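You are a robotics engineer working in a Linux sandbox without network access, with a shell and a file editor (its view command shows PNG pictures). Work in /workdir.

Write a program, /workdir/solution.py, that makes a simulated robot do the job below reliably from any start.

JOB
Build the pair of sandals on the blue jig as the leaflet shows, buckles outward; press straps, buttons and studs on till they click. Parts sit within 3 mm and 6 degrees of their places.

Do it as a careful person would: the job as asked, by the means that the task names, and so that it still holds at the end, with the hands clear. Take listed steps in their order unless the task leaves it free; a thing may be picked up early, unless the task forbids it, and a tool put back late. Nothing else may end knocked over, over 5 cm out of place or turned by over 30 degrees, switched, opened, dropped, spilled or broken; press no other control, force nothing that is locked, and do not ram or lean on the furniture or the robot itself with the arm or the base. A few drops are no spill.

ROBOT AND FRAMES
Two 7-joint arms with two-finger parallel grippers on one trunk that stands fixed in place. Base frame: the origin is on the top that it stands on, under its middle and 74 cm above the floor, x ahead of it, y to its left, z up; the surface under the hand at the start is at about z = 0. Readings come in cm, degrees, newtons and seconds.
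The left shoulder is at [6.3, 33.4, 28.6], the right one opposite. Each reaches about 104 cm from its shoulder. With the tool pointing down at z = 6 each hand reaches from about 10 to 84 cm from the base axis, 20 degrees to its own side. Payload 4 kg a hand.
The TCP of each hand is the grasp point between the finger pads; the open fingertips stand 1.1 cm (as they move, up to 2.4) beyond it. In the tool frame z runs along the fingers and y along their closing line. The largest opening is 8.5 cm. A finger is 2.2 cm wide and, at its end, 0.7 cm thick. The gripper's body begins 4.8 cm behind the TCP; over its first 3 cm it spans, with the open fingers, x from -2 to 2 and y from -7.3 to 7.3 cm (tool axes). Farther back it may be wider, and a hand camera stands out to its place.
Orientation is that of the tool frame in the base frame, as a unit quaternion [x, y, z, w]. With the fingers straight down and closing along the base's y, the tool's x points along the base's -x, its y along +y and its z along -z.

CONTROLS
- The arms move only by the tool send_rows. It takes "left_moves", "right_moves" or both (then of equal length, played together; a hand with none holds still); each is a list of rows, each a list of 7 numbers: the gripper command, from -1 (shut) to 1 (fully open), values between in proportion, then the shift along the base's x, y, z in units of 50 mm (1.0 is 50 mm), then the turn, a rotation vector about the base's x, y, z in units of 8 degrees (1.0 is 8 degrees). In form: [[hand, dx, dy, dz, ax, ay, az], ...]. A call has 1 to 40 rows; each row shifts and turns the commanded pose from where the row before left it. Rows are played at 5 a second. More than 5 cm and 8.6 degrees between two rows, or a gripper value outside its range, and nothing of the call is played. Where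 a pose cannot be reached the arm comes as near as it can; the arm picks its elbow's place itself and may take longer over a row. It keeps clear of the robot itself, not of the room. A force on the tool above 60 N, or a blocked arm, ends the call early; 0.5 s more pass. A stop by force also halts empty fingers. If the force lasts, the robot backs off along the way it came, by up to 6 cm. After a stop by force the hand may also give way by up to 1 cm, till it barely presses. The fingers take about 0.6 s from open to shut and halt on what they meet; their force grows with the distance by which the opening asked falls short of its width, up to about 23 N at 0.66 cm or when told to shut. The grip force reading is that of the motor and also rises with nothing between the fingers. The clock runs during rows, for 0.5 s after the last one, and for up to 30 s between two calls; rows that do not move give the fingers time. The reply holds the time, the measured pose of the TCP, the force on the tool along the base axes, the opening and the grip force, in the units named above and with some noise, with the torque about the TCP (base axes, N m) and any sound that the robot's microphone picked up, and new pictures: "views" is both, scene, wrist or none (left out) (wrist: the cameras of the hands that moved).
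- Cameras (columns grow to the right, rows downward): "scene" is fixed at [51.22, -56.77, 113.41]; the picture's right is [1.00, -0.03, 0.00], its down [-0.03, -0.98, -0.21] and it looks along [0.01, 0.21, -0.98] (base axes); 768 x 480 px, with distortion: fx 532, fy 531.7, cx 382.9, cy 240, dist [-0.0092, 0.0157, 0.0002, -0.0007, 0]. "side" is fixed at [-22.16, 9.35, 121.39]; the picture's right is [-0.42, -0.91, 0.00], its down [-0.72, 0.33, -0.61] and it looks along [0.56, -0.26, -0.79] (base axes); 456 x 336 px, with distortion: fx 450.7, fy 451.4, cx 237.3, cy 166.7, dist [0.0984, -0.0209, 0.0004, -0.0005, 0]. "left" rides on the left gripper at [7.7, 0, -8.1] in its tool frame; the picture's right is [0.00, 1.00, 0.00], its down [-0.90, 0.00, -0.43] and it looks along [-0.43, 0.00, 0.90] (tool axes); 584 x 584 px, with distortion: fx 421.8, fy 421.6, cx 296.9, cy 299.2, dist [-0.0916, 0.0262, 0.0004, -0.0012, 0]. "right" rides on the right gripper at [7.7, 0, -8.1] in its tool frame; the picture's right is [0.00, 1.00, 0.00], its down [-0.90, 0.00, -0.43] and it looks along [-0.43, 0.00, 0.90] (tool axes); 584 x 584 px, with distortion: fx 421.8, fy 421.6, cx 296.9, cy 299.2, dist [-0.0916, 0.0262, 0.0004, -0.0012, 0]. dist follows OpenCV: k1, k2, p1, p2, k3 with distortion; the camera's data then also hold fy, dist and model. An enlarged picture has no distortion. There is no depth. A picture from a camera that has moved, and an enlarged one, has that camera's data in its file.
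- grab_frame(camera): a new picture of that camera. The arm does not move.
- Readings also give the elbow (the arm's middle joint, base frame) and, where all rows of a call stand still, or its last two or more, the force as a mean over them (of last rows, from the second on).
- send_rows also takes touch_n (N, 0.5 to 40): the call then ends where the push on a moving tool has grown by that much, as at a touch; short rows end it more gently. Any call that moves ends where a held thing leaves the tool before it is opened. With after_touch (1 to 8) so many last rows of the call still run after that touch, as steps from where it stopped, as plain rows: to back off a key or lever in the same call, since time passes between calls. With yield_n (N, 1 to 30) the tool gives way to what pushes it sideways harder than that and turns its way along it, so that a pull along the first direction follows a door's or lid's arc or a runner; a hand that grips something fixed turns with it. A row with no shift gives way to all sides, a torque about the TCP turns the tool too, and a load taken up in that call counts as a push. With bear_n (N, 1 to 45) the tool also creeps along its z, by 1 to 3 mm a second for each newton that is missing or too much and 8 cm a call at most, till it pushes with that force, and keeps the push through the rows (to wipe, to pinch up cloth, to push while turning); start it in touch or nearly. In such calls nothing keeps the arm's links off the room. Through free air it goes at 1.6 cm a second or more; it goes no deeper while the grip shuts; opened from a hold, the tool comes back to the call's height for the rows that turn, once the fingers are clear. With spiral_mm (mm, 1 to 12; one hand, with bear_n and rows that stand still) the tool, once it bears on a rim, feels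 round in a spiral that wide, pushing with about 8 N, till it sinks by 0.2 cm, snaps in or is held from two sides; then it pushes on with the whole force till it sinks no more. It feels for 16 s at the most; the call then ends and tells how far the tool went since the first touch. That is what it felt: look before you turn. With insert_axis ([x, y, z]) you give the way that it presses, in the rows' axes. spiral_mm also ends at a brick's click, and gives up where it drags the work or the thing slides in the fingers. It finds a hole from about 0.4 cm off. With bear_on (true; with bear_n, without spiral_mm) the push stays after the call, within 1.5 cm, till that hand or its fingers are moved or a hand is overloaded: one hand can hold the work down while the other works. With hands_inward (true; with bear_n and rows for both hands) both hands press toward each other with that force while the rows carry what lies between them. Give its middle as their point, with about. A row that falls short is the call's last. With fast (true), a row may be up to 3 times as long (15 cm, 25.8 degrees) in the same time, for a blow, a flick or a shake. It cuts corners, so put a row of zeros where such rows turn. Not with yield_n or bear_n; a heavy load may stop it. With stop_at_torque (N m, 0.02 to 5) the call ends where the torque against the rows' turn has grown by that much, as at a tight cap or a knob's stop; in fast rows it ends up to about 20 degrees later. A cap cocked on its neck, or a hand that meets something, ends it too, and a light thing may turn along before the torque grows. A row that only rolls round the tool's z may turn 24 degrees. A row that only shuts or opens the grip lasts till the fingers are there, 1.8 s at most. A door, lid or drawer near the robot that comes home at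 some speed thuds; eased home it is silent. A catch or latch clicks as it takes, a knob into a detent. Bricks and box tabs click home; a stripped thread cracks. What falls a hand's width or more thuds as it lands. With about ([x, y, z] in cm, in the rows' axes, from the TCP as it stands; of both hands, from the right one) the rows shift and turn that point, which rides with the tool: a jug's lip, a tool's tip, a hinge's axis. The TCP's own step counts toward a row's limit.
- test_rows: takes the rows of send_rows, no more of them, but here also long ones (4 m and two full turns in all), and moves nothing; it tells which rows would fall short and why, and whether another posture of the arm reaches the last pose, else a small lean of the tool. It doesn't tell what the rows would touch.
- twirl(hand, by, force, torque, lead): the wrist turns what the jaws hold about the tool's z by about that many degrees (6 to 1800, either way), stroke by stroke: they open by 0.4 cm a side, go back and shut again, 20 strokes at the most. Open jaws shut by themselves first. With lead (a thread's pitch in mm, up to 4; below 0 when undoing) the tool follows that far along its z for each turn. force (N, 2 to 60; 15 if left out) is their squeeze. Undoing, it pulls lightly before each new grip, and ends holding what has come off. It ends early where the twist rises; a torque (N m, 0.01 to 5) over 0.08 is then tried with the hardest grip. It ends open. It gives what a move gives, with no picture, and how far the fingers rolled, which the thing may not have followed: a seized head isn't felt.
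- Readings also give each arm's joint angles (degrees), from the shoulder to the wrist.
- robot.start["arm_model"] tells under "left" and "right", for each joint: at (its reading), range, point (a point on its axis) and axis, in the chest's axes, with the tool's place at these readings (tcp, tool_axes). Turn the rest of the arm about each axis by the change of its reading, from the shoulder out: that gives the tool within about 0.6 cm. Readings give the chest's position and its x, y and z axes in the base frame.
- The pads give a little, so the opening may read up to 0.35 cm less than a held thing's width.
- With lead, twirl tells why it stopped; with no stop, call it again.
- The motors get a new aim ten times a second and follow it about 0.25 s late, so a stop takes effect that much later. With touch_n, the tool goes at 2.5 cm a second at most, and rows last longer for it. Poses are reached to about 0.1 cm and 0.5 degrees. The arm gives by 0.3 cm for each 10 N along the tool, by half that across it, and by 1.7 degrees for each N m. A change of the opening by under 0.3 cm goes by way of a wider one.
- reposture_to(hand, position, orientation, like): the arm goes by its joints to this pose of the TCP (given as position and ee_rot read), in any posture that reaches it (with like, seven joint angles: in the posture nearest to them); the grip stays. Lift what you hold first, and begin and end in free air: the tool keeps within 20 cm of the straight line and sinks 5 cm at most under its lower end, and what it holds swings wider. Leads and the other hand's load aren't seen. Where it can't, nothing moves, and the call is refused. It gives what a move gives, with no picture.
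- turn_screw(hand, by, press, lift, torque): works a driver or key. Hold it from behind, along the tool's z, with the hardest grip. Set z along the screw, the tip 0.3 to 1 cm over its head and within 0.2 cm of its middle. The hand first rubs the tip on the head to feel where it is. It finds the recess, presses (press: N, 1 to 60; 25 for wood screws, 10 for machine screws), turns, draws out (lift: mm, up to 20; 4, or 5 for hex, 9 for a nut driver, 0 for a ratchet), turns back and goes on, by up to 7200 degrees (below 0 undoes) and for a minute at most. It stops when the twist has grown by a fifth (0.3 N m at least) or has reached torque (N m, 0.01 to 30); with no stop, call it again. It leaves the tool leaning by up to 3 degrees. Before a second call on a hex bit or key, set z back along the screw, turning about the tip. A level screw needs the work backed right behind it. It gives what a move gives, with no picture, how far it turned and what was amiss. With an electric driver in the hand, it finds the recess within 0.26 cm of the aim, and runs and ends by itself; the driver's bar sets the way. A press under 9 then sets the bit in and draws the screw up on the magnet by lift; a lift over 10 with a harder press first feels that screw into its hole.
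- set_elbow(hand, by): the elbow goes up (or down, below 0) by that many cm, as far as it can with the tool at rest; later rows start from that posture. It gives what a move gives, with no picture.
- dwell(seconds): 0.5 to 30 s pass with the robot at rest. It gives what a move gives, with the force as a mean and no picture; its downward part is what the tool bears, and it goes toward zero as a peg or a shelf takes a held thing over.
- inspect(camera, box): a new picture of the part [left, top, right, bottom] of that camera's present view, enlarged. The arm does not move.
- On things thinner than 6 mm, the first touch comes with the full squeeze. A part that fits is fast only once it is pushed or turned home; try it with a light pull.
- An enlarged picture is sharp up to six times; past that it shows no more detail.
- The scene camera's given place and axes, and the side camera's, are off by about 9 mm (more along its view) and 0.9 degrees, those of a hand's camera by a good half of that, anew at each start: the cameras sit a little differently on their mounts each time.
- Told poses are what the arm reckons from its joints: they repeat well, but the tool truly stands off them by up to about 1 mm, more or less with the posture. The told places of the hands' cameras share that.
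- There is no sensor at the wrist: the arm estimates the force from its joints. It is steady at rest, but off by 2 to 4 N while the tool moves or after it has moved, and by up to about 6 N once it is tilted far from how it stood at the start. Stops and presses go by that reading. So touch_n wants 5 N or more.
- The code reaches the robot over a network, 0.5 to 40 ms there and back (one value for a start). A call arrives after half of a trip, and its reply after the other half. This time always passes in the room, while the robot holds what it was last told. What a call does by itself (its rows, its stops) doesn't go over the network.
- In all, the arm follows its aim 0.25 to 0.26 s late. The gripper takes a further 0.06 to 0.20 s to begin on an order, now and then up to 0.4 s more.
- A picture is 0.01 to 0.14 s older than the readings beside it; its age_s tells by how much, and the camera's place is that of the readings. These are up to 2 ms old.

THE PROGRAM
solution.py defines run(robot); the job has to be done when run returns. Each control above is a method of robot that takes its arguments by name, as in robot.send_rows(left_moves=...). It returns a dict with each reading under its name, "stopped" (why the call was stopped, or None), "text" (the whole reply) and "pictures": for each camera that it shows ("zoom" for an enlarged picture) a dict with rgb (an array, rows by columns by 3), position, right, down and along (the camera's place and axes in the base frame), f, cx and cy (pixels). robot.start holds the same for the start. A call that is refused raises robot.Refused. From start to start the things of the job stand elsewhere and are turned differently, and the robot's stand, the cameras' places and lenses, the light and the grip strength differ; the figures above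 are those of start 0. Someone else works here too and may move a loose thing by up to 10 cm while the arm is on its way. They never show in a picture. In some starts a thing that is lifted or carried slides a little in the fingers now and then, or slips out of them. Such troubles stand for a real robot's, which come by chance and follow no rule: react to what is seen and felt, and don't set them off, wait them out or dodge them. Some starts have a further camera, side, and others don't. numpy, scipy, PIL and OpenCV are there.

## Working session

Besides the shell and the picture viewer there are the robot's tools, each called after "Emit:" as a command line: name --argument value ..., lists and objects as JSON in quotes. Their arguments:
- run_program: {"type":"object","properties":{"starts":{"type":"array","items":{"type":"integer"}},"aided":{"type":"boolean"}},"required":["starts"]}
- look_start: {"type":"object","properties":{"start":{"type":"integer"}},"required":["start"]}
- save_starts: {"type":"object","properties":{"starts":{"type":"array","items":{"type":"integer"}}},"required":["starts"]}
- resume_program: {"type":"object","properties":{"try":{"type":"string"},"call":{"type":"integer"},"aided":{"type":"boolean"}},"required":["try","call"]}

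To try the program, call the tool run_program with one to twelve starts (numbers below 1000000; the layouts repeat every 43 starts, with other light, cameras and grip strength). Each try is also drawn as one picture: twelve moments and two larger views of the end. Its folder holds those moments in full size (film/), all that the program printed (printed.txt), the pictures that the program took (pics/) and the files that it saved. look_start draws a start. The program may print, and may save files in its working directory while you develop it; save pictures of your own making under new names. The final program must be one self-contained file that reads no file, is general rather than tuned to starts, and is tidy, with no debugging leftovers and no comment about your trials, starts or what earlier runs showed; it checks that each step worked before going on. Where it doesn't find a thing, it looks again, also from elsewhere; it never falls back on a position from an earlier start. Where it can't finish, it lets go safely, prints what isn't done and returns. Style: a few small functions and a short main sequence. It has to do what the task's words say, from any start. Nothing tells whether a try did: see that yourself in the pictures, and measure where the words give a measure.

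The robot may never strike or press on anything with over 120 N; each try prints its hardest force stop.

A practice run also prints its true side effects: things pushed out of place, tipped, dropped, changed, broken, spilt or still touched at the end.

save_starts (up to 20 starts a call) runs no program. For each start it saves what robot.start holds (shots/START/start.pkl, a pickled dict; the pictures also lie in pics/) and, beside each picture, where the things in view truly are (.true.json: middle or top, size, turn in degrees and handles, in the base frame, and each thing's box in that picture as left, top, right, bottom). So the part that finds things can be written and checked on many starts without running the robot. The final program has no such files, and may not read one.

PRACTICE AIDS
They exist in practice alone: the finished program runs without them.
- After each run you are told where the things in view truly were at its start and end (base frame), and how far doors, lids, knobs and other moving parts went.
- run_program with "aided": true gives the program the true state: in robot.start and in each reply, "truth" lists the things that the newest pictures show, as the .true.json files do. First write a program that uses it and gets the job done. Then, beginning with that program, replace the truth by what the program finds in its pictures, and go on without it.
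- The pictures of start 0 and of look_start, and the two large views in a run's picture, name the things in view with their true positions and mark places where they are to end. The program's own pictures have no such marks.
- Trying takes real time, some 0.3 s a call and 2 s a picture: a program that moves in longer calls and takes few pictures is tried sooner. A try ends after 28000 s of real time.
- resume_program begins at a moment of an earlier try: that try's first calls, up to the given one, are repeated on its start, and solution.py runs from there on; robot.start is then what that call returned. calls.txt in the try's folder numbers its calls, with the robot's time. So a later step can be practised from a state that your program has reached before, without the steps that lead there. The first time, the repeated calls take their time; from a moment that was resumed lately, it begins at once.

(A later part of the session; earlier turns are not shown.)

```bash
cd /workdir && ls && wc -l src/* && cat src/a_shapes.py
```

```text
build.sh
cal20.pkl
core.py
ds.pkl
ds3.pkl
ed.py
jigs.pkl
lib0.py
mont.py
off.py
pics
reach.py
rp.py
runs
shots
sim.py
solution.py
src
start0
stats.py
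t1.py
t10.py
t11.py
t12.py
t13.py
t2.py
t3.py
t4.py
t5.py
t6.py
t7.py
t8.py
t9.py
v
  279 src/a_shapes.py
  226 src/b_vision.py
  131 src/c_arm.py
  126 src/d_bench.py
  174 src/e_know.py
  136 src/f_plan.py
  124 src/g_work.py
   66 src/z_dev.py
 1262 total
"""Build a pair of sandals on the blue jig, in the order that the leaflet shows.

Lengths are in cm and angles in degrees. A pose is a 4 x 4 matrix, in the base frame
unless its name says otherwise.
"""
from contextlib import suppress
from dataclasses import dataclass, field, replace
from functools import cached_property, lru_cache
from itertools import product

import cv2
import numpy as np
from numpy.linalg import inv, norm
from scipy.interpolate import CubicSpline
from scipy.ndimage import gaussian_filter1d
from scipy.optimize import least_squares
from scipy.spatial import ConvexHull
from scipy.spatial.distance import cdist
from scipy.spatial.transform import Rotation

X, Y, Z = np.eye(3)


class Setback(Exception):
    """A step did not work out as it was tried."""


# ---------------------------------------------------------------- geometry

def frame(shift=(0, 0, 0), turn=(0, 0, 0)):
    """The pose with this origin and this rotation vector."""
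    pose = np.eye(4)
    pose[:3, :3] = cv2.Rodrigues(np.radians(turn))[0]
    pose[:3, 3] = shift
    return pose


def apply(pose, points):
    return np.asarray(points) @ pose[:3, :3].T + pose[:3, 3]


def origin(pose):
    return pose[:3, 3]


def turn_of(pose):
    return Rotation.from_matrix(pose[:3, :3]).as_rotvec(degrees=True)


def raised(pose, height):
    return frame(height * Z) @ pose


def unit(vectors):
    return vectors / (norm(vectors, axis=-1, keepdims=True) + 1e-12)


def heading(angle):
    return np.array([np.cos(np.radians(angle)), np.sin(np.radians(angle)), 0])


def block(low, high):
    return np.array(list(product(*zip(low, high))), float)


def circle(radius, centre, count=32):
    return np.array([centre + radius * heading(a) for a in np.arange(count) * 360 / count])


def lathe(*profile):
    """The corners of a round body, from pairs of radius and height."""
    return np.vstack([circle(radius, height * Z) for radius, height in profile])


def smooth_loop(points, height, count):
    points = np.vstack([points, points[:1]])
    run = np.r_[0, np.cumsum(norm(np.diff(points, axis=0), axis=1))]
    spline = CubicSpline(run, points, bc_type='periodic')
    return np.c_[spline(np.linspace(0, run[-1], count, endpoint=False)), np.full(count, height)]


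# ---------------------------------------------------------------- the parts

@dataclass
class Grip:
    """Where the fingers take a part, in the part's own frame."""
    point: tuple            # midway between the fingertips
    angle: float            # heading of the closing line
    width: float
    span: float = 0.0       # how far to either side the pads have to bear
    mounts: bool = True     # False: good only for bringing the part nearer


@dataclass(eq=False)
class Shape:
    """A kind of thing. Its frame lies under it, y toward the toe, x outward on the right foot."""
    name: str
    colour: str
    solids: list                # convex pieces, as their corners
    rims: np.ndarray = None     # edges of a flat top; without them the silhouette is used
    grips: list = field(default_factory=list)
    period: float = 360         # a turn by this much changes nothing
    levels: tuple = (0.0,)      # heights at which it is laid out
    buckle: np.ndarray = None

    @cached_property
    def corners(self):
        return np.vstack(self.solids)

    @cached_property
    def centre(self):
        return (self.corners.min(0) + self.corners.max(0)) / 2

    @cached_property
    def size(self):
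        return np.ptp(self.corners, axis=0)

    @cached_property
    def mirrored(self):
        flip = np.array([-1, 1, 1])
        return replace(
            self, name=self.name.replace('right', 'left'),
            solids=[solid * flip for solid in self.solids],
            rims=None if self.rims is None else self.rims * np.r_[flip, flip, 1],
            grips=[replace(g, point=g.point * flip, angle=-g.angle) for g in self.grips],
            buckle=None if self.buckle is None else self.buckle * flip)


def rim(loop, wall=0.0, offset=0.0):
    """Rows of point, outward normal and depth of like-coloured wall; holes run clockwise."""
    outward = unit(np.cross(np.roll(loop, -1, 0) - np.roll(loop, 1, 0), Z))
    return np.c_[loop + offset * outward, outward, np.full(len(loop), wall)]


def oblong(centre, width, length, spacing):
    corners = centre + np.array([[1, -1, 0], [1, 1, 0], [-1, 1, 0], [-1, -1, 0]]) * [width / 2, length / 2, 0]
    return np.vstack([np.linspace(a, b, round(norm(b - a) / spacing), endpoint=False)
                      for a, b in zip(corners, np.roll(corners, -1, 0))])


def slabs(loop):
    """Convex slices of the body under a flat outline."""
    cuts = np.linspace(loop[:, 1].min(), loop[:, 1].max(), 8)
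    tops = [loop[(loop[:, 1] > a - 0.2) & (loop[:, 1] < b + 0.2)] for a, b in zip(cuts, cuts[1:])]
    return [np.vstack([top, top * [1, 1, 0]]) for top in tops]


def section(centre, across, along, width, thickness=0.36, bevel=0.09):
    """The bevelled cross-section of a strap."""
    return np.array([centre + i * (thickness / 2 - a) * across + j * (width / 2 - b) * along
                     for i, j, (a, b) in product((1, -1), (1, -1), ((bevel, 0), (0, bevel)))])


def band(path, along, width):
    across = unit(np.cross(np.gradient(path, axis=0), along))
    cuts = [section(point, normal, along, width) for point, normal in zip(path, across)]
    return [np.vstack(pair) for pair in zip(cuts, cuts[1:])]


def leg(foot, across, along, width, height):
    return np.vstack([section(foot, across, along, width - 0.18, 0.18, 0.04),
                      section(foot + 0.25 * Z, across, along, width),
                      section(foot + height * Z, across, along, width)])


def half_oval(power):
    angle = np.linspace(0, np.pi, 19)
    radius = (abs(np.cos(angle)) ** power + np.sin(angle) ** power) ** (-1 / power)
    return radius * np.cos(angle), radius * np.sin(angle)


SOLE_LINE = np.array([
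    [0.09, -8.61], [1.62, -8.29], [2.66, -7.3], [3.14, -5.2], [3.13, -2.8], [3.35, -0.41], [3.83, 1.99],
    [4.02, 3.82], [3.6, 6.11], [2.61, 7.98], [1.04, 9.01], [-0.65, 9.24], [-2.29, 8.57], [-3.34, 6.9],
    [-3.69, 4.71], [-3.47, 2.62], [-2.91, 0.22], [-2.76, -2.19], [-2.84, -4.89], [-2.5, -7.12], [-1.45, -8.26]])
BED_LINE = np.array([
    [-0.05, -8.08], [1.17, -7.77], [1.81, -6.91], [2.04, -5.4], [2.04, -3.4], [2.19, -1.2], [2.57, 0.71],
    [2.98, 3.2], [2.68, 5.49], [1.87, 7.07], [0.8, 7.84], [-0.6, 8.07], [-1.8, 7.55], [-2.54, 6.3],
    [-2.84, 4.3], [-2.6, 2.3], [-2.03, 0.11], [-1.95, -2.2], [-2.03, -4.6], [-1.99, -6.6], [-1.36, -7.73]])
SLOTS = [(-3.179, 4.492), (3.273, 3.653), (-2.371, -0.279), (2.507, -1.111), (-2.408, -4.801), (2.387, -5.33)]
POCKET = np.array([-0.011, -5.858, 0])


def jig_shape():
    line = smooth_loop(SOLE_LINE + [6, 0], 0.9, 90)
    rims = [rim(loop[::way], offset=-0.09) for loop in (line, line * [-1, 1, 1]) for way in (1, -1)]
    rims.append(rim(oblong([0, 0.25, 0.9], 24.6, 22.6, 1.5), wall=0.9))
    return Shape('jig', 'blue', [block((-12.3, -11.05, 0), (12.3, 11.55, 0.9))], np.vstack(rims))


def sole_shape():
    loop = apply(frame(turn=-0.45 * Z), smooth_loop(SOLE_LINE - [0.165, 0.32], 1.8, 200))
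    slots = [oblong([x, y, 1.8], 0.46, 1.6, 0.12) for x, y in SLOTS]
    slots.append(oblong([-0.036, -8.343, 1.8], 1.3, 0.46, 0.12))
    rims = np.vstack([rim(loop)] + [rim(slot[::-1]) for slot in slots])
    return Shape('right sole', 'white', slabs(loop), rims, [Grip((0.02, y, 0.6), 0, 5.95, 0.5) for y in (-3, -4.3)])


def footbed_shape():
    loop = smooth_loop(BED_LINE, 0.6, 240)
    x, y = loop[:, 0], loop[:, 1]
    loop[:, 0] = np.clip(x, np.where(y < 0.85, -2.03, x), np.where(y < 0, 2.23, np.inf))
    holes = circle(1.15, POCKET + 0.6 * Z, 48), circle(0.36, [-0.24, 6.52, 0.6], 16)
    rims = np.vstack([rim(loop, 0.6)] + [rim(hole[::-1], 0.6) for hole in holes])
    return Shape('right footbed', 'teal', slabs(loop), rims, [Grip((0.04, -3.4, 0.15), 0, 4.05, 0.5)], levels=(1.7, 0.0))


def arch_shape(name, half_span, crown, post):
    x, z = half_oval(2.66)
    x, z = np.r_[1, x, -1], np.r_[1.3, 1.69 + (crown - 1.69) * z, 1.3]
    foot = np.array([half_span, -0.42, 0])
    solids = band(np.outer(x, foot) + np.outer(z, Z), Y, 1.8)
    solids += [leg(foot, X, Y, 1.5, 1.3), leg(-foot, X, Y, 1.5, 1.3), lathe((0.7, crown), (0.7, crown + 0.25)),
               lathe((0.25, crown + 0.25), (0.25, post - 0.2), (0.18, post))]
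    skew = np.degrees(np.arctan2(foot[1], foot[0]))
    grips = [Grip((0.14, 0, 1.3), 0, 2 * half_span + 0.64, 0.3), Grip((0, 0, crown - 0.8), 90 + skew, 1.8, 0.5, False)]
    return Shape(name, 'pink', solids, grips=grips, buckle=foot + [0.25, 0, 1.95])


def heel_shape():
    x, y = half_oval(2.1)
    foot, back = np.array([2.4, -0.265, 0]), np.array([-0.026, -3.278, 0])
    path = np.vstack([foot + 0.75 * Y, np.c_[2.4 * x, -0.62 - 2.66 * y, 0 * x], 0.75 * Y - foot]) + 4.4 * Z
    solids = band(path, Z, 1.6) + [leg(foot, X, Y, 1.5, 4.4), leg(-foot, X, Y, 1.5, 4.4), leg(back, Y, X, 1.2, 4.4)]
    grips = [Grip((0.14, -0.2, 2.8), 0, 5.44, 0.3)]
    grips += [Grip(path[k] - 0.6 * Z, 10 - 10 * k, 0.5, 0.3, False) for k in (6, 8, 10, 12, 14, 19)]
    return Shape('right heel strap', 'pink', solids, grips=grips, buckle=foot + [0.25, 0, 4.4])


def flower_shape(name, colour, reach, petal):
    leaf = lathe((petal, 0), (petal, 0.35), (petal - 0.13, 0.5))
    solids = [leaf + reach * heading(a) for a in range(0, 360, 60)] + [lathe((reach, 0), (reach, 0.5))]
    grips = [Grip((0, 0, 0.05), a, np.sqrt(3) * reach + 2 * petal, reach / 2) for a in (30, 90, 150)]
    return Shape(name, colour, solids, grips=grips, period=60, levels=(1.7, 0.0))


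def round_shape(name, colour, grip_height, *profile):
    width = 2 * max(radius for radius, _ in profile)
    grips = [Grip((0, 0, grip_height), a, width) for a in range(0, 180, 30)]
    return Shape(name, colour, [lathe(*profile)], grips=grips, period=30)


def cap_shape(name, colour, radius):
    return round_shape(name, colour, 0.3, (radius, 0), (radius, 0.85), (0.83 * radius, 1.08), (0.3 * radius, 1.21))


def pair(shape):
    return shape.mirrored, shape


WALL = Shape('wall', 'green', [block((-150, 0, 0), (150, 30, 150))], rim(oblong([0, 50, 0], 100, 100, 3))[-31:-1])
LEAFLET = Shape('leaflet', 'white', [block((-22.3, 0, -18), (22.3, 31, 0))], rim(oblong([0, 15.5, 0], 44.6, 31, 3)))
JIG = jig_shape()
SOLES = pair(sole_shape())
CUSHION = round_shape('heel cushion', 'amber', 0.75, (1.0, 0), (1.1, 0.25), (1.1, 1.22))
FOOTBEDS = pair(footbed_shape())
HEEL_STRAPS = pair(heel_shape())
MIDDLE_STRAPS = pair(arch_shape('right middle strap', 2.44, 5.75, 6.7))
TOE_STRAPS = pair(arch_shape('right toe strap', 3.23, 4.25, 6.2))
LARGE_FLOWER = flower_shape('large flower', 'white', 1.03, 0.64)
SMALL_FLOWER = flower_shape('small flower', 'purple', 0.74, 0.45)
BUTTONS = cap_shape('yellow button', 'amber', 0.7), cap_shape('green button', 'green', 0.7)
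STUDS = cap_shape('yellow stud', 'amber', 1.0), cap_shape('green stud', 'green', 1.0)
PARTS = [*SOLES, CUSHION, *FOOTBEDS, *HEEL_STRAPS, *MIDDLE_STRAPS, *TOE_STRAPS,
         LARGE_FLOWER, SMALL_FLOWER, *BUTTONS, *STUDS]


@dataclass(eq=False)
class Thing:
    shape: Shape
    pose: np.ndarray
    support: float = 0.0        # the share of its edges that were found where they belong
    examined: bool = False

    @property
    def centre(self):
        return apply(self.pose, self.shape.centre)
```

```bash
cd /workdir && cat src/b_vision.py src/c_arm.py
```

```text
# ---------------------------------------------------------------- seeing

CAMERA_MOUNT = frame((7.7, 0, -8.1), -25.5 * Y) @ frame(turn=90 * Z)
HUES = {'pink': (312, 358), 'amber': (20, 72), 'green': (95, 152),
        'teal': (156, 188), 'blue': (192, 230), 'purple': (248, 304)}


def sample(image, pixels):
    """The image's values at these pixels; NaN outside of it."""
    grid = pixels.reshape(len(pixels), -1, 2).astype(np.float32)
    values = cv2.remap(image, grid, None, cv2.INTER_LINEAR, borderValue=np.nan)
    return values.reshape(pixels.shape[:-1] + image.shape[2:])


def paint(image, pixels, value):
    hull = cv2.convexHull(np.clip(16 * pixels, -3e5, 3e5).round().astype(np.int32))
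    cv2.fillConvexPoly(image, hull, float(value), shift=4)


def colour_gains(rgb):
    """Factors that make the table grey."""
    pixels = rgb[::4, ::4].reshape(-1, 3) + 1.0
    pixels = pixels[(pixels.max(1) > 70) & (pixels.max(1) < 240)]
    dullness = pixels.min(1) / pixels.max(1)
    grey = np.median(unit(pixels[dullness >= np.median(dullness)]), axis=0)
    return grey.mean() / grey


class View:
    """An undistorted picture, the pose of its camera and the fingers that stand before it."""

    def __init__(self, picture, arm=None):
        rgb = np.asarray(picture['rgb'])
        self.gains = arm.gains if arm and arm.gains is not None else colour_gains(rgb)
        self.rgb = cv2.GaussianBlur((rgb * self.gains / 255).astype(np.float32), (0, 0), 0.8)
        self.focal = picture['f']
        self.middle = np.array([picture['cx'], picture['cy']]) - 0.5
        axes = np.array([picture['right'], picture['down'], picture['along']], float).T
        self.tool = frame(picture['position'], turn_of(axes)) @ inv(CAMERA_MOUNT)
        self.fingers = [apply(self.tool, piece) for piece in finger_blocks(arm.gap)] if arm else []
        self.arm, self.channels = arm, {}

    @property
    def pose(self):
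        return self.tool @ (self.arm.mount if self.arm else CAMERA_MOUNT)

    def project(self, points):
        local = apply(inv(self.pose), points)
        return self.middle + self.focal * local[..., :2] / np.maximum(local[..., 2:], 0.5)

    def on_level(self, pixels, height):
        rays = np.insert((pixels - self.middle) / self.focal, 2, 1, axis=-1) @ self.pose[:3, :3].T
        return origin(self.pose) + rays * (height - self.pose[2, 3]) / np.minimum(rays[..., 2:], -0.01)

    def scale(self, point):
        """Pixels to the cm at this point."""
        return self.focal / max(apply(inv(self.pose), point)[2], 1)

    def blank(self, value=0):
        return np.full(self.rgb.shape[:2], value, np.float32)

    def channel(self, colour):
        """How much each pixel has this colour, from 0 to 1."""
        if colour not in self.channels:
            hue, saturation, value = cv2.split(cv2.cvtColor(self.rgb, cv2.COLOR_RGB2HSV))
            if colour == 'white':
                share = value * np.clip(1.1 - 2 * saturation, 0, 1)
                share = np.clip(share / np.percentile(share, 99.7), 0, 1)
            else:
                low, high = HUES[colour]
                off = abs((hue - (low + high) / 2 + 180) % 360 - 180) - (high - low) / 2
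                share = (np.clip(0.5 - off / 8, 0, 1) * np.clip((saturation - 0.08) / 0.55, 0, 1)
                         * np.clip(saturation * value / 0.06 - 0.5, 0, 1))
            self.channels[colour] = share.astype(np.float32)
        return self.channels[colour]


class Sight:
    """A view in one colour, with what the fingers and the other things hide in it."""

    def __init__(self, view, colour, others=()):
        self.view, self.colour, self.image = view, colour, view.channel(colour)
        self.height, self.alike = view.blank(-9), view.blank()
        pieces = [(apply(thing.pose, solid), thing.shape.colour) for thing in others for solid in thing.shape.solids]
        for piece, tint in sorted(pieces, key=lambda entry: entry[0][:, 2].max()):
            pixels = view.project(piece)
            paint(self.height, pixels, piece[:, 2].max())
            paint(self.alike, pixels, tint == colour)
        for finger in view.fingers:
            paint(self.height, view.project(finger), 99)
        self.height, self.alike = (cv2.dilate(image, np.ones((7, 7))) for image in (self.height, self.alike))

    def rim_points(self, thing):
        rims = thing.shape.rims
        points, outward = apply(thing.pose, rims[:, :3]), rims[:, 3:6] @ thing.pose[:3, :3].T
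        wall_shows = ((origin(self.view.pose) - points) * outward).sum(1) > 0
        points = points - np.outer(rims[:, 6] * wall_shows, thing.pose[:3, 2])
        ahead = points + 0.01 * np.cross(outward, thing.pose[:3, 2])
        return points, unit(self.view.project(ahead) - self.view.project(points))[:, ::-1] * [1, -1]

    def silhouette_points(self, thing):
        own, points, normals = self.view.blank(-99), [], []
        spacing = max(1.5, 0.08 * self.view.scale(thing.centre))
        for piece in sorted((apply(thing.pose, solid) for solid in thing.shape.solids), key=lambda p: p[:, 2].max()):
            pixels = self.view.project(piece)
            paint(own, pixels, piece[:, 2].max())
            ring = cv2.convexHull(pixels.astype(np.float32), returnPoints=False)[:, 0]
            ring = np.r_[ring, ring[0]]
            sides = np.diff(pixels[ring], axis=0)
            run = np.r_[0, np.cumsum(norm(sides, axis=1))]
            index, part = np.divmod(np.interp(np.arange(0, run[-1], spacing), run, np.arange(len(run))), 1)
            index, part = index.astype(int), part[:, None]
            points.append(piece[ring[index]] * (1 - part) + piece[ring[index + 1]] * part)
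            normals.append(unit(sides[index])[:, ::-1] * [1, -1])
        points, normals = np.vstack(points), np.vstack(normals)
        outer = sample(own - self.height, self.view.project(points) + 1.5 * normals) < -0.01
        return points[outer], normals[outer]

    def contour(self, thing):
        """The points of the thing's outline that should show, and their normals in the picture."""
        points, normals = self.silhouette_points(thing) if thing.shape.rims is None else self.rim_points(thing)
        if len(points) == 0:
            return points, normals
        pixels = self.view.project(points) + 2 * normals
        shows = (sample(self.height, pixels) < points[:, 2] + 0.1) & (sample(self.alike, pixels) < 0.5)
        return points[shows], normals[shows]

    def edges(self, thing, reach):
        """Outline points, for each the plane from the camera through the nearest edge, and if there is one."""
        points, normals = self.contour(thing)
        if len(points) == 0:
            return points, points, np.zeros(0, bool)
        view = self.view
        reach = max(reach * view.scale(thing.centre), 3)
        step = max(reach / 20, 0.7)
        offsets = step * np.arange(-22, 23)
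        pixels = view.project(points)
        profiles = sample(self.image, pixels[:, None] + normals[:, None] * offsets[:, None])
        fall = np.nan_to_num(-gaussian_filter1d(profiles, max(1, 1.3 / step), order=1)) * max(1, 1.5 / step)
        peaks = (fall[:, 1:-1] >= fall[:, :-2]) & (fall[:, 1:-1] > fall[:, 2:]) & (abs(offsets[1:-1]) <= reach)
        merit = np.minimum(fall[:, 1:-1], 0.12) * (peaks & (fall[:, 1:-1] > 0.03)) / (1 + 2 * (offsets[1:-1] / reach) ** 2)
        rows, best = np.arange(len(points)), merit.argmax(1) + 1
        before, at, after = (fall[rows, best + k] for k in (-1, 0, 1))
        shift = offsets[best] + step * np.clip((before - after) / (2 * (before - 2 * at + after) - 1e-9), -1, 1)
        found = (pixels + normals * shift[:, None] - view.middle) / view.focal
        planes = unit(np.c_[normals, -(normals * found).sum(1)]) @ view.pose[:3, :3].T
        return points, planes, merit.max(1) > 0

    def support(self, thing):
        """The share of the thing's outline at which the picture has an edge."""
        tolerance = max(0.05, 1.0 / self.view.scale(thing.centre))
        points, planes, found = self.edges(thing, 2 * tolerance)
        near = abs(((points - origin(self.view.pose)) * planes).sum(1)) < tolerance
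        return (found & near).sum() / max(len(points), 12)

    def blobs(self):
        """Patches of the colour that no known thing explains: mask, middle pixel and area in cm²."""
        mask = (self.image > (0.78 if self.colour == 'white' else 0.38)) & (self.view.rgb.max(2) > 0.28)
        mask &= (self.alike < 0.5) & (self.height < 99)
        count, labels, stats, middles = cv2.connectedComponentsWithStats(mask.astype(np.uint8))
        for k in range(1, count):
            area = stats[k, cv2.CC_STAT_AREA] / self.view.scale(self.view.on_level(middles[k], 1)) ** 2
            if area > 0.6 and stats[k, cv2.CC_STAT_AREA] > 25:
                yield labels == k, middles[k], area


def fit(thing, sights, slack, reach, axes=np.eye(4)):
    """The thing, moved till its outline lies on the edges in the pictures.

    slack tells how far it is likely to be off: along the given axes, then about them.
    """
    pivot = frame(thing.centre, turn_of(axes))
    start, twist = inv(pivot) @ thing.pose, np.zeros(6)
    stiffness = 1 / (np.array(slack, float) + 1e-4) ** 2
    for span in np.geomspace(reach, 0.1, 6):
        normal, pull = np.diag(stiffness), -stiffness * twist
        for sight in sights:
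            points, planes, found = sight.edges(thing, span)
            misses = ((points - origin(sight.view.pose)) * planes).sum(1)
            slopes = np.c_[planes @ axes[:3, :3], np.radians(np.cross(points - thing.centre, planes)) @ axes[:3, :3]]
            blur = max(span / 3, 0.7 / sight.view.scale(thing.centre))
            weights = found / (1 + (misses / blur) ** 2) * 3e4 / max(len(points), 30)
            normal += slopes.T * weights @ slopes
            pull -= slopes.T * weights @ misses
        twist += np.linalg.solve(normal, pull)
        thing = replace(thing, pose=pivot @ frame(twist[:3], twist[3:]) @ start)
    return replace(thing, support=min(sight.support(thing) for sight in sights))


ON_TABLE = (2, 2, 0.03, 0, 0, 20)


def overlay(view, shape, lie, mask, middle):
    """The shape laid over a patch as it lies in this pose, and how well it covers the patch."""
    thing = Thing(shape, lie)
    thing.pose = frame(view.on_level(middle, thing.centre[2]) - thing.centre) @ lie
    zoom = 56 / (norm(shape.size) * view.scale(thing.centre))
    warp = np.c_[zoom * np.eye(2), 48 - zoom * middle]
    patch, stencil = cv2.warpAffine(mask, warp, (96, 96)), np.zeros((64, 64), np.float32)
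    pixels = 32 + zoom * (view.project(apply(thing.pose, shape.corners)) - middle)
    for piece in np.split(pixels, np.cumsum([len(solid) for solid in shape.solids])[:-1]):
        paint(stencil, piece, 1)
    _, shared, _, corner = cv2.minMaxLoc(cv2.matchTemplate(patch, stencil, cv2.TM_CCORR))
    spot = view.on_level(middle + (np.array(corner) - 16) / zoom, thing.centre[2])
    return Thing(shape, frame(spot - thing.centre) @ thing.pose, shared / (patch.sum() + stencil.sum() - shared))


def recognise(sight, shapes):
    """The things of these shapes that show in a sight."""
    for mask, middle, area in sight.blobs():
        guesses, mask = [], mask.astype(np.float32)
        for shape in shapes:
            if not 0.04 < area / norm(shape.size) ** 2 < 0.75:
                continue
            for level in shape.levels:
                turns = range(0, 180 if shape.buckle is not None else shape.period, 10 if shape.period > 30 else 30)
                ring = [overlay(sight.view, shape, frame(level * Z, a * Z), mask, middle) for a in turns]
                guesses += [b for a, b, c in zip(np.roll(ring, 1), ring, np.roll(ring, -1))
                            if b.support >= max(a.support, c.support, 0.35)]
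        guesses = sorted(guesses, key=lambda guess: -guess.support)[:8]
        fits = [fit(guess, [sight], ON_TABLE, norm(guess.shape.size) / 16)
                for guess in guesses if guess.support > 0.75 * guesses[0].support]
        if fits:
            yield max(fits, key=lambda thing: thing.support)


# ---------------------------------------------------------------- the arms

UPPER_ARM, FOREARM, HAND = 42.08, 31.43, 30.95
JOINT_LOW = np.array([-170, -40, -180, 8, -165, -113, -168])
JOINT_HIGH = np.array([170, 115, 180, 141, 165, 113, 168])
WIDE_OPEN = 8.5


def fingertip(gap):
    """How far the fingertips stand beyond the TCP."""
    return np.sqrt(5.75 ** 2 - (gap / 2 - 0.55) ** 2) - 3.3


def finger_blocks(gap):
    """Pads, their backing and the knuckles, in the tool frame."""
    tip, inner = fingertip(gap), gap / 2
    one = [block((-1.1, inner, tip - 3.75), (1.1, inner + 0.7, tip)),
           block((-1.1, inner + 0.3, tip - 4.2), (1.1, inner + 1.4, tip - 0.65)),
           block((-1.9, inner + 0.3, -7.8), (1.9, inner + 3.1, tip - 4.2))]
    return one + [piece * [1, -1, 1] for piece in one]


@lru_cache(maxsize=None)
def hand_points(gap):
    """Points all over the hand, in the tool frame, and the room that each wants around it."""
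    body = [block((-2, -6.3, -9.5), (2, 6.3, -4.8)), block((-5.2, -3.8, -17), (4, 3.8, -8)),
            block((6.4, -2.2, -11.3), (9.8, 2.2, -8)), block((4, -4.5, -16.3), (7.8, 4.5, -13.5))]
    rows = []
    for pieces, spacing, room in ((finger_blocks(gap), 1.2, 0.3), (body, 2.5, 0.8)):
        for piece in pieces:
            ticks = [np.linspace(a, b, int((b - a) / spacing) + 2) for a, b in zip(piece.min(0), piece.max(0))]
            rows += [(*point, room) for point in product(*ticks)]
    return np.array(rows)


class Arm:
    """One arm with its gripper and camera."""

    def __init__(self, robot, name):
        self.robot, self.name, self.reply = robot, name, robot.start
        side = 1 if name == 'left' else -1
        self.signs = np.array([-side, 1, side, 1, side, 1, side])
        self.shoulder = np.array([6, 33 * side, 28.57])
        self.lens = robot.start['pictures'][name]
        self.mount, self.gains = CAMERA_MOUNT, None
        self.opening, self.load = WIDE_OPEN, None

    def reading(self, key):
        return np.array(self.reply[f'{self.name}_{key}'], float)

    @property
    def tool(self):
        return frame(self.reading('position'), Rotation.from_quat(self.reading('ee_rot')).as_rotvec(degrees=True))

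    @property
    def gap(self):
        return float(np.clip(self.reading('finger_gap'), 0, WIDE_OPEN))

    @property
    def joints(self):
        return self.reading('joint angles') * self.signs

    def posture(self, tool):
        """The joint angles for a tool pose with the elbow up, or None where it is out of reach."""
        wrist = apply(tool, -HAND * Z) - self.shoulder
        bend = np.arccos(np.clip((wrist @ wrist - UPPER_ARM ** 2 - FOREARM ** 2) / (2 * UPPER_ARM * FOREARM), -1, 1))
        lean = np.arccos(unit(wrist)[2]) - np.arctan2(FOREARM * np.sin(bend), UPPER_ARM + FOREARM * np.cos(bend))
        swing, lean, bend = np.degrees([np.arctan2(wrist[1], wrist[0]), lean, bend])
        rest = frame(turn=-(lean + bend) * Y) @ frame(turn=-swing * Z) @ tool
        twist, nod, roll = np.degrees([np.arctan2(rest[1, 2], rest[0, 2]), np.arccos(np.clip(rest[2, 2], -1, 1)),
                                       np.arctan2(-rest[2, 1], rest[2, 0])])
        if abs(twist) > 110:
            twist, nod, roll = twist % 360 - 180, -nod, roll % 360 - 180
        joints = np.array([swing, lean, 0, bend, twist, nod, roll])
        return joints if np.all((joints > JOINT_LOW) & (joints < JOINT_HIGH)) else None

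    def skeleton(self, joints):
        """The tool pose at these joint angles, and balls (place, radius) that cover the links."""
        link, places = frame(self.shoulder), [self.shoulder * [1, 1, 0], self.shoulder]
        for k, length in enumerate((UPPER_ARM, FOREARM, HAND / 2)):
            link = link @ frame(turn=joints[2 * k] * Z) @ frame(turn=joints[2 * k + 1] * Y) @ frame(length * Z)
            places.append(origin(link))
        balls = np.vstack([np.linspace(a, b, 8) for a, b in zip(places, places[1:])])
        return link @ frame(HAND / 2 * Z, (joints[6] + 180) * Z), np.c_[balls, np.repeat([5, 6.5, 6, 5], 8)]

    def swing(self, joints, halvings=1):
        """Go by the joints to this posture."""
        tool, _ = self.skeleton(joints)
        try:
            self.reply = self.robot.reposture_to(
                hand=self.name, position=origin(tool).tolist(), like=(joints * self.signs).tolist(),
                orientation=Rotation.from_matrix(tool[:3, :3]).as_quat().tolist())
        except self.robot.Refused as refusal:
            if halvings == 0:
                raise Setback(f'the {self.name} arm finds no way') from refusal
            for stop in (self.joints + joints) / 2, joints:
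                self.swing(stop, halvings - 1)

    def send(self, steps, **options):
        """Play rows of shift and turn; True if they all ran."""
        rows = [[2 * self.opening / WIDE_OPEN - 1, *(step / [5, 5, 5, 8, 8, 8])] for step in np.array(steps, float)]
        self.reply = self.robot.send_rows(**{f'{self.name}_moves': np.array(rows).tolist()}, **options)
        return not self.reply['stopped']

    def slide(self, *goals, pace=1.5, **options):
        """Go straight from one tool pose to the next, by at most pace cm a row."""
        steps = []
        for start, goal in zip((self.tool, *goals), goals):
            way = np.r_[origin(goal) - origin(start), turn_of(goal @ inv(start))]
            count = min(int(max(norm(way[:3]) / pace, norm(way[3:]) / 4)) + 1, 39 // len(goals))
            steps += [way / count] * count
        return self.send(steps + [np.zeros(6)], **options)

    def open_to(self, opening):
        self.opening = min(opening, WIDE_OPEN)
        self.send(np.zeros((2, 6)))

    def picture(self, point, width):
        """A view from the hand's camera of about this width around a point."""
        lens, side = self.lens, len(self.lens['rgb'])
        local = apply(inv(self.tool @ self.mount), point)
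        ray = local[:2] / local[2]
        middle = [lens['cx'], lens['cy']] + lens['f'] * ray * (1 + lens['dist'][0] * min(ray @ ray, 1))
        size = int(np.clip(lens['f'] * width / local[2], side / 6, side))
        left, top = np.clip(middle - size / 2, 0, side - size).astype(int).tolist()
        reply = self.robot.inspect(camera=self.name, box=[left, top, left + size, top + size])
        view = View(reply['pictures']['zoom'], self)
        self.gains = view.gains
        return view
```

```bash
cd /workdir && cat src/d_bench.py src/e_know.py
```

```text
# ---------------------------------------------------------------- the workbench

POLE = [Thing(Shape('camera pole', 'black', [block(low, high)]), np.eye(4)) for low, high in (
    ((-4.3, -4.3, 0), (4.3, 4.3, 5)), ((-3, -3, 0), (3, 3, 10)),
    ((-11, -2.7, 9), (7.2, 2.7, 12)), ((-3, -2, 12), (2, 2, 100)))]
REST = np.array([0, 0, 0, 62, 0, 110, 0])
CARRY_HEIGHT = 10.5


def room_around(balls, things):
    """How far the balls (place, radius) stay from the boxes round the things."""
    if len(things) == 0 or len(balls) == 0:
        return np.inf
    inverse = inv(np.array([thing.pose for thing in things]))
    centres, sizes = np.array([[thing.shape.centre, thing.shape.size] for thing in things]).transpose(1, 0, 2)
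    local = balls[:, :3] @ inverse[:, :3, :3].transpose(0, 2, 1) + (inverse[:, :3, 3] - centres)[:, None]
    return (norm(np.maximum(abs(local) - sizes[:, None] / 2, 0), axis=2) - balls[:, 3]).min()


def balls_of(thing):
    corners = thing.shape.corners
    return np.insert(apply(thing.pose, corners[::len(corners) // 80 + 1]), 3, 0.3, axis=1)


def strain(joints):
    """A cost that grows near the joints' limits, with the elbow drawn back and with the wrist straight."""
    spare = np.minimum(joints - JOINT_LOW, JOINT_HIGH - joints)
    return 3 * (np.maximum(12 - spare, 0).sum() + max(-joints[1], 0) + max(15 - abs(joints[5]), 0))


def slant(pose):
    """How far a pose's z axis leans from straight down."""
    return np.degrees(np.arccos(np.clip(-pose[2, 2], -1, 1)))


class Bench:
    """Both arms and all that is known to stand around them."""

    def __init__(self, robot):
        self.robot = robot
        self.arms = [Arm(robot, 'left'), Arm(robot, 'right')]
        self.fixtures, self.rests, self.loose, self.mounted = list(POLE), [], [], []
        self.jig = None

    def things(self, *without):
        return [thing for thing in self.rests + self.loose + self.mounted if thing not in without]

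    def sight(self, view, thing, *extra):
        """What the view shows of one thing among the others."""
        return Sight(view, thing.shape.colour, POLE[:3] + self.things(thing) + list(extra))

    def other(self, arm):
        return self.arms[arm is self.arms[0]]

    def parked(self, arm):
        """The raised posture in which an arm waits, turned aside if the jig lies before it."""
        before_it = self.jig is not None and abs(self.jig.centre[1] - arm.shoulder[1]) < 18
        swing = np.sign(arm.shoulder[1]) * (50 if before_it else -12)
        return np.r_[swing, REST[1:6], np.clip(arm.joints[6], -150, 150)]

    def clearance(self, arm, joints, gap=WIDE_OPEN, load=None, ignore=()):
        """The least room that the arm, with a load in its tool frame, has to spare in a posture."""
        tool, links = arm.skeleton(joints)
        hand = hand_points(round(gap, 1))
        hand = np.c_[apply(tool, hand[:, :3]), hand[:, 3]]
        if load:
            hand = np.vstack([hand, balls_of(Thing(load.shape, tool @ load.pose))])
        balls = np.vstack([hand, links[12:]])
        near = [t for t in self.things(*ignore) if norm(t.centre - origin(tool)) < 18 + norm(t.shape.size) / 2]
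        idle = self.other(arm).skeleton(self.parked(self.other(arm)))[1]
        return min(room_around(balls, self.fixtures), room_around(balls[balls[:, 2] < 12] + [0, 0, 0.3, 0], near),
                   (cdist(balls[:, :3], idle[:, :3]) - idle[:, 3] - balls[:, 3:]).min(),
                   cdist(hand[:, :3], links[:12, :3]).min() - 5.5, balls[balls[:, 3] > 0.5, 2].min() - 0.8)

    def route(self, arm, goal):
        """Postures that lead to the goal, with the arm drawn up as far as things in the way demand."""
        routes = []
        for share in (0, 0.2, 0.5, 1):
            drawn = [q + share * (REST - q) * [0, 1, 1, 1, 1, 1, 0] for q in (arm.joints, goal)]
            for stops in ([[goal]] if share == 0 else [[np.mean(drawn, axis=0), goal], [*drawn, goal]]):
                way = np.vstack([np.linspace(a, b, 10) for a, b in zip([arm.joints] + stops, stops)])
                rooms = [self.clearance(arm, joints, arm.gap, arm.load) for joints in way]
                if min(rooms) > 0.9 * min(1.5, rooms[0], rooms[-1]) - 0.1:
                    return stops
                routes.append((min(rooms), stops))
        room, stops = max(routes, key=lambda entry: entry[0])
        if room < 0:
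            raise Setback(f'the {arm.name} arm has no free way')
        return stops

    def travel(self, arm, joints):
        """Take the arm through free air to a posture, with the other arm out of the way."""
        self.park(self.other(arm))
        for stop in self.route(arm, joints):
            arm.swing(stop)

    def park(self, arm):
        if abs(arm.joints - self.parked(arm)).max() > 20:
            for stop in self.route(arm, self.parked(arm)):
                arm.swing(stop)

    def effort(self, arm, joints):
        """The cost of going to a posture from where the arms are."""
        idle = self.other(arm)
        return abs(joints - arm.joints).max() + abs(idle.joints - self.parked(idle)).max() + strain(joints)

    def look(self, point, width, distance, dislike, arms=None):
        """Go and look at a point. dislike rates an aim: a pose at the camera with z toward the point."""
        options = []
        for lean, bearing, roll in product((5, 20, 35, 50), range(0, 360, 30), range(0, 360, 30)):
            aim = frame(point, lean * heading(bearing)) @ frame(distance * Z, 180 * heading(roll / 2))
            for arm in arms or self.arms:
                joints = arm.posture(aim @ frame(turn=17 * Y) @ frame(-origin(arm.mount)))
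                if joints is not None:
                    options.append((dislike(aim) + self.effort(arm, joints), arm, joints, origin(aim)))
        columns = np.vstack([arm.skeleton(REST)[1][:12, :3] for arm in self.arms])
        for _, arm, joints, eye in sorted(options, key=lambda option: option[0])[:300]:
            ray = np.linspace(point, eye, 20)[2:]
            in_view = room_around(np.insert(ray, 3, 1.5, axis=1), self.fixtures) > 0 and cdist(ray, columns).min() > 6.5
            if in_view and self.clearance(arm, joints) > 2.5:
                with suppress(Setback):
                    self.travel(arm, joints)
                    return arm.picture(point, width)
        raise Setback('there is no place to look from')


# ---------------------------------------------------------------- getting to know the place

def jig_sightings(robot):
    """Places of large blue patches in the first pictures, the likeliest first."""
    patches = []
    for picture in robot.start['pictures'].values():
        view = View(picture)
        patches += [(area, view.on_level(middle, 1)) for _, middle, area in Sight(view, 'blue').blobs()]
    return [place for area, place in sorted(patches, key=lambda patch: -patch[0])
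            if area > 30 and place[0] > 12 and norm(place) < 90]


def find_jig(bench):
    for place in jig_sightings(bench.robot)[:3] + [40 * heading(a) for a in (0, -45, 45)]:
        view = bench.look(place, 70, 48, lambda aim: 4 * slant(aim))
        for jig in recognise(Sight(view, 'blue'), [JIG]):
            if jig.support > 0.2:
                return jig
    raise Setback('the jig is nowhere to be seen')


def calibrate(bench, arm):
    """Find how the hand's camera truly sits, and the jig's exact pose, from four views of the jig."""
    jig, views, marks = bench.jig, [], []

    def dislike(aim):
        return 4 * abs(slant(aim) - 20) + 300 * max([0] + [aim[:3, 1] @ view.tool[:3, 1] for view in views])

    for _ in range(4):
        views.append(bench.look(jig.centre, 30, 32, dislike, [arm]))
        sight = Sight(views[-1], 'blue')
        seen = fit(fit(jig, [sight], (2, 2, 1, 0, 0, 3), 2.0), [sight], (1, 1, 1, 2, 2, 2), 0.4)
        points, planes, found = sight.edges(seen, 0.1)
        if seen.support > 0.25:
            marks.append((sight.view.tool, apply(inv(seen.pose), points[found]), planes[found] @ sight.view.pose[:3, :3]))
    if len(marks) < 2:
        raise Setback(f'the {arm.name} camera cannot make out the jig')

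    def poses(x):
        return CAMERA_MOUNT @ frame(x[:3], x[3:6]), jig.pose @ frame(x[6:9], x[9] * Z)

    def misses(x):
        mount, pose = poses(x)
        off = [(apply(inv(tool @ mount) @ pose, points) * planes).sum(1) for tool, points, planes in marks]
        return np.r_[np.concatenate(off), 0.02 * x, 2 * x[8]]

    arm.mount, jig.pose = poses(least_squares(misses, np.zeros(10)).x)


def survey_views(bench):
    """Views of the table all round the jig, taken from high above it."""
    views = []
    for x, y in (-36, -17), (-36, 17), (0, 22), (30, 17), (30, -17), (0, -22):
        point, eye = apply(bench.jig.pose, [[x, y, 0], [x / 2, y / 2 - 4, 48]])
        views.append(bench.look(point, 60, 50, lambda aim: 10 * norm(origin(aim) - eye)))
    return views


def best_place(views, shape, poses):
    """Of these poses, the one at which the shape's rim best parts its colour from the table's."""
    poses, score = np.array(poses), 0
    for view, side in product(views, (-1, 1)):
        points = (shape.rims[:, :3] + 0.6 * side * shape.rims[:, 3:6]) @ poses[:, :3, :3].transpose(0, 2, 1)
        shares = sample(view.channel(shape.colour), view.project(points + poses[:, None, :3, 3]))
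        if side < 0:
            inside = shares
        else:
            score += np.nansum(np.clip(inside - shares, -0.15, 0.15), axis=1)
    return Thing(shape, poses[score.argmax()])


def find_room(views, jig):
    """The wall behind the jig, the one to its right, and the leaflet that leans between them."""
    back, side = (best_place(views, WALL, [jig.pose @ frame(turn=(bearing + skew) * Z) @ frame(far * Y)
                                           for skew in range(-6, 7) for far in np.arange(30, 60, 0.7)])
                  for bearing in (0, -90))
    places = product(np.arange(-16, 20, 0.8), np.arange(-30, -12, 0.8), (-3, 0, 3))
    leaflet = best_place(views, LEAFLET, [back.pose @ frame((x, y, 0), skew * Z) @ frame(turn=50 * X) for x, y, skew in places])
    return [back, side, leaflet]


def plausible(bench, thing):
    """Whether a part could lie there: near the jig, before the walls and not in the leaflet's place."""
    x, y, _ = apply(inv(bench.jig.pose), thing.centre)
    behind = [apply(inv(fixture.pose), thing.centre) for fixture in bench.fixtures if fixture.shape is WALL]
    return (abs(x) < 62 and abs(y) < 46 and all(place[1] < 0 for place in behind)
            and room_around(np.r_[thing.centre, 0.3][None], bench.fixtures) > 0)


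def take_stock(bench, view, colours):
    """Add the parts that a view shows to the loose ones; of two in one place, the better fit stays."""
    for colour in colours:
        sight = Sight(view, colour, POLE[:3] + bench.mounted)
        for thing in recognise(sight, [shape for shape in PARTS if shape.colour == colour]):
            rivals = [other for other in bench.loose if other.shape.colour == colour
                      and norm((other.centre - thing.centre)[:2]) < min(3.5, 1 + thing.shape.size[0] / 2)]
            if thing.support > max([0.3] + [rival.support for rival in rivals]) and plausible(bench, thing):
                bench.loose = [other for other in bench.loose if other not in rivals] + [thing]


def get_to_know(bench):
    """Find the jig, the room and the loose parts, and calibrate both hands' cameras."""
    bench.jig = find_jig(bench)
    bench.mounted.append(bench.jig)
    views = survey_views(bench)
    bench.fixtures += find_room(views, bench.jig)
    for arm in sorted(bench.arms, key=lambda arm: arm is not views[-1].arm):
        calibrate(bench, arm)
    for view in views:
        take_stock(bench, view, sorted({shape.colour for shape in PARTS}))


def face_buckle(bench, thing, view):
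    """Turn an arched strap round if its buckle is on the other leg, which takes a view of one leg from outside."""
    across = thing.pose[:3, 0]

    def sideways(camera):
        return unit(origin(camera) - thing.centre) @ across

    if abs(sideways(view.pose)) < 0.3:
        view = bench.look(thing.centre, 12, 28, lambda aim: 1500 * max(0.5 - abs(sideways(aim)), 0))
        thing.pose = fit(thing, [bench.sight(view, thing)], ON_TABLE, 0.6).pose
    side = np.sign(sideways(view.pose))
    spot = thing.shape.buckle * [side, side, 1] + block((0, -0.25, -0.15), (0, 0.25, 0.15))
    bare = np.nanmedian(sample(view.channel('pink'), view.project(apply(thing.pose, spot)))) > 0.4
    if bare == (side > 0):
        thing.pose = thing.pose @ frame(turn=180 * Z)


def examine(bench, guess):
    """Look closely at what was seen from afar, and return what is there now."""
    arched = guess.shape in MIDDLE_STRAPS + TOE_STRAPS

    def dislike(aim):
        return 5 * abs(slant(aim) - 30) + 600 * arched * max(0.42 - abs(aim[:3, 2] @ guess.pose[:3, 0]), 0)

    try:
        view = bench.look(guess.centre, norm(guess.shape.size) + 5, 28, dislike)
    finally:
        bench.loose.remove(guess)
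    shapes = [shape for shape in PARTS if shape.colour == guess.shape.colour]
    found = [thing for thing in recognise(bench.sight(view, guess), shapes) if thing.support > 0.6 and plausible(bench, thing)]
    if not found:
        return None
    thing = min(found, key=lambda thing: norm(thing.centre - guess.centre))
    thing.examined = True
    bench.loose.append(thing)
    if thing.shape in MIDDLE_STRAPS + TOE_STRAPS:
        face_buckle(bench, thing, view)
    return thing


def search_round(bench, place, colour):
    take_stock(bench, bench.look(place, 44, 42, lambda aim: 3 * slant(aim)), [colour])


def locate(bench, shapes):
    """A loose part of one of these shapes, freshly measured."""
    colours = {shape.colour for shape in shapes}
    for _ in range(12):
        guesses = [t for t in bench.loose if t.shape in shapes or t.shape.colour in colours and not t.examined]
        if not guesses:
            for view in survey_views(bench):
                take_stock(bench, view, colours)
            continue
        guess = max(guesses, key=lambda t: (t.shape in shapes, t.support))
        thing = examine(bench, guess)
        if thing is None:
            search_round(bench, guess.centre, guess.shape.colour)
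        elif thing.shape in shapes:
            return thing
    raise Setback('the part is nowhere to be seen')
```

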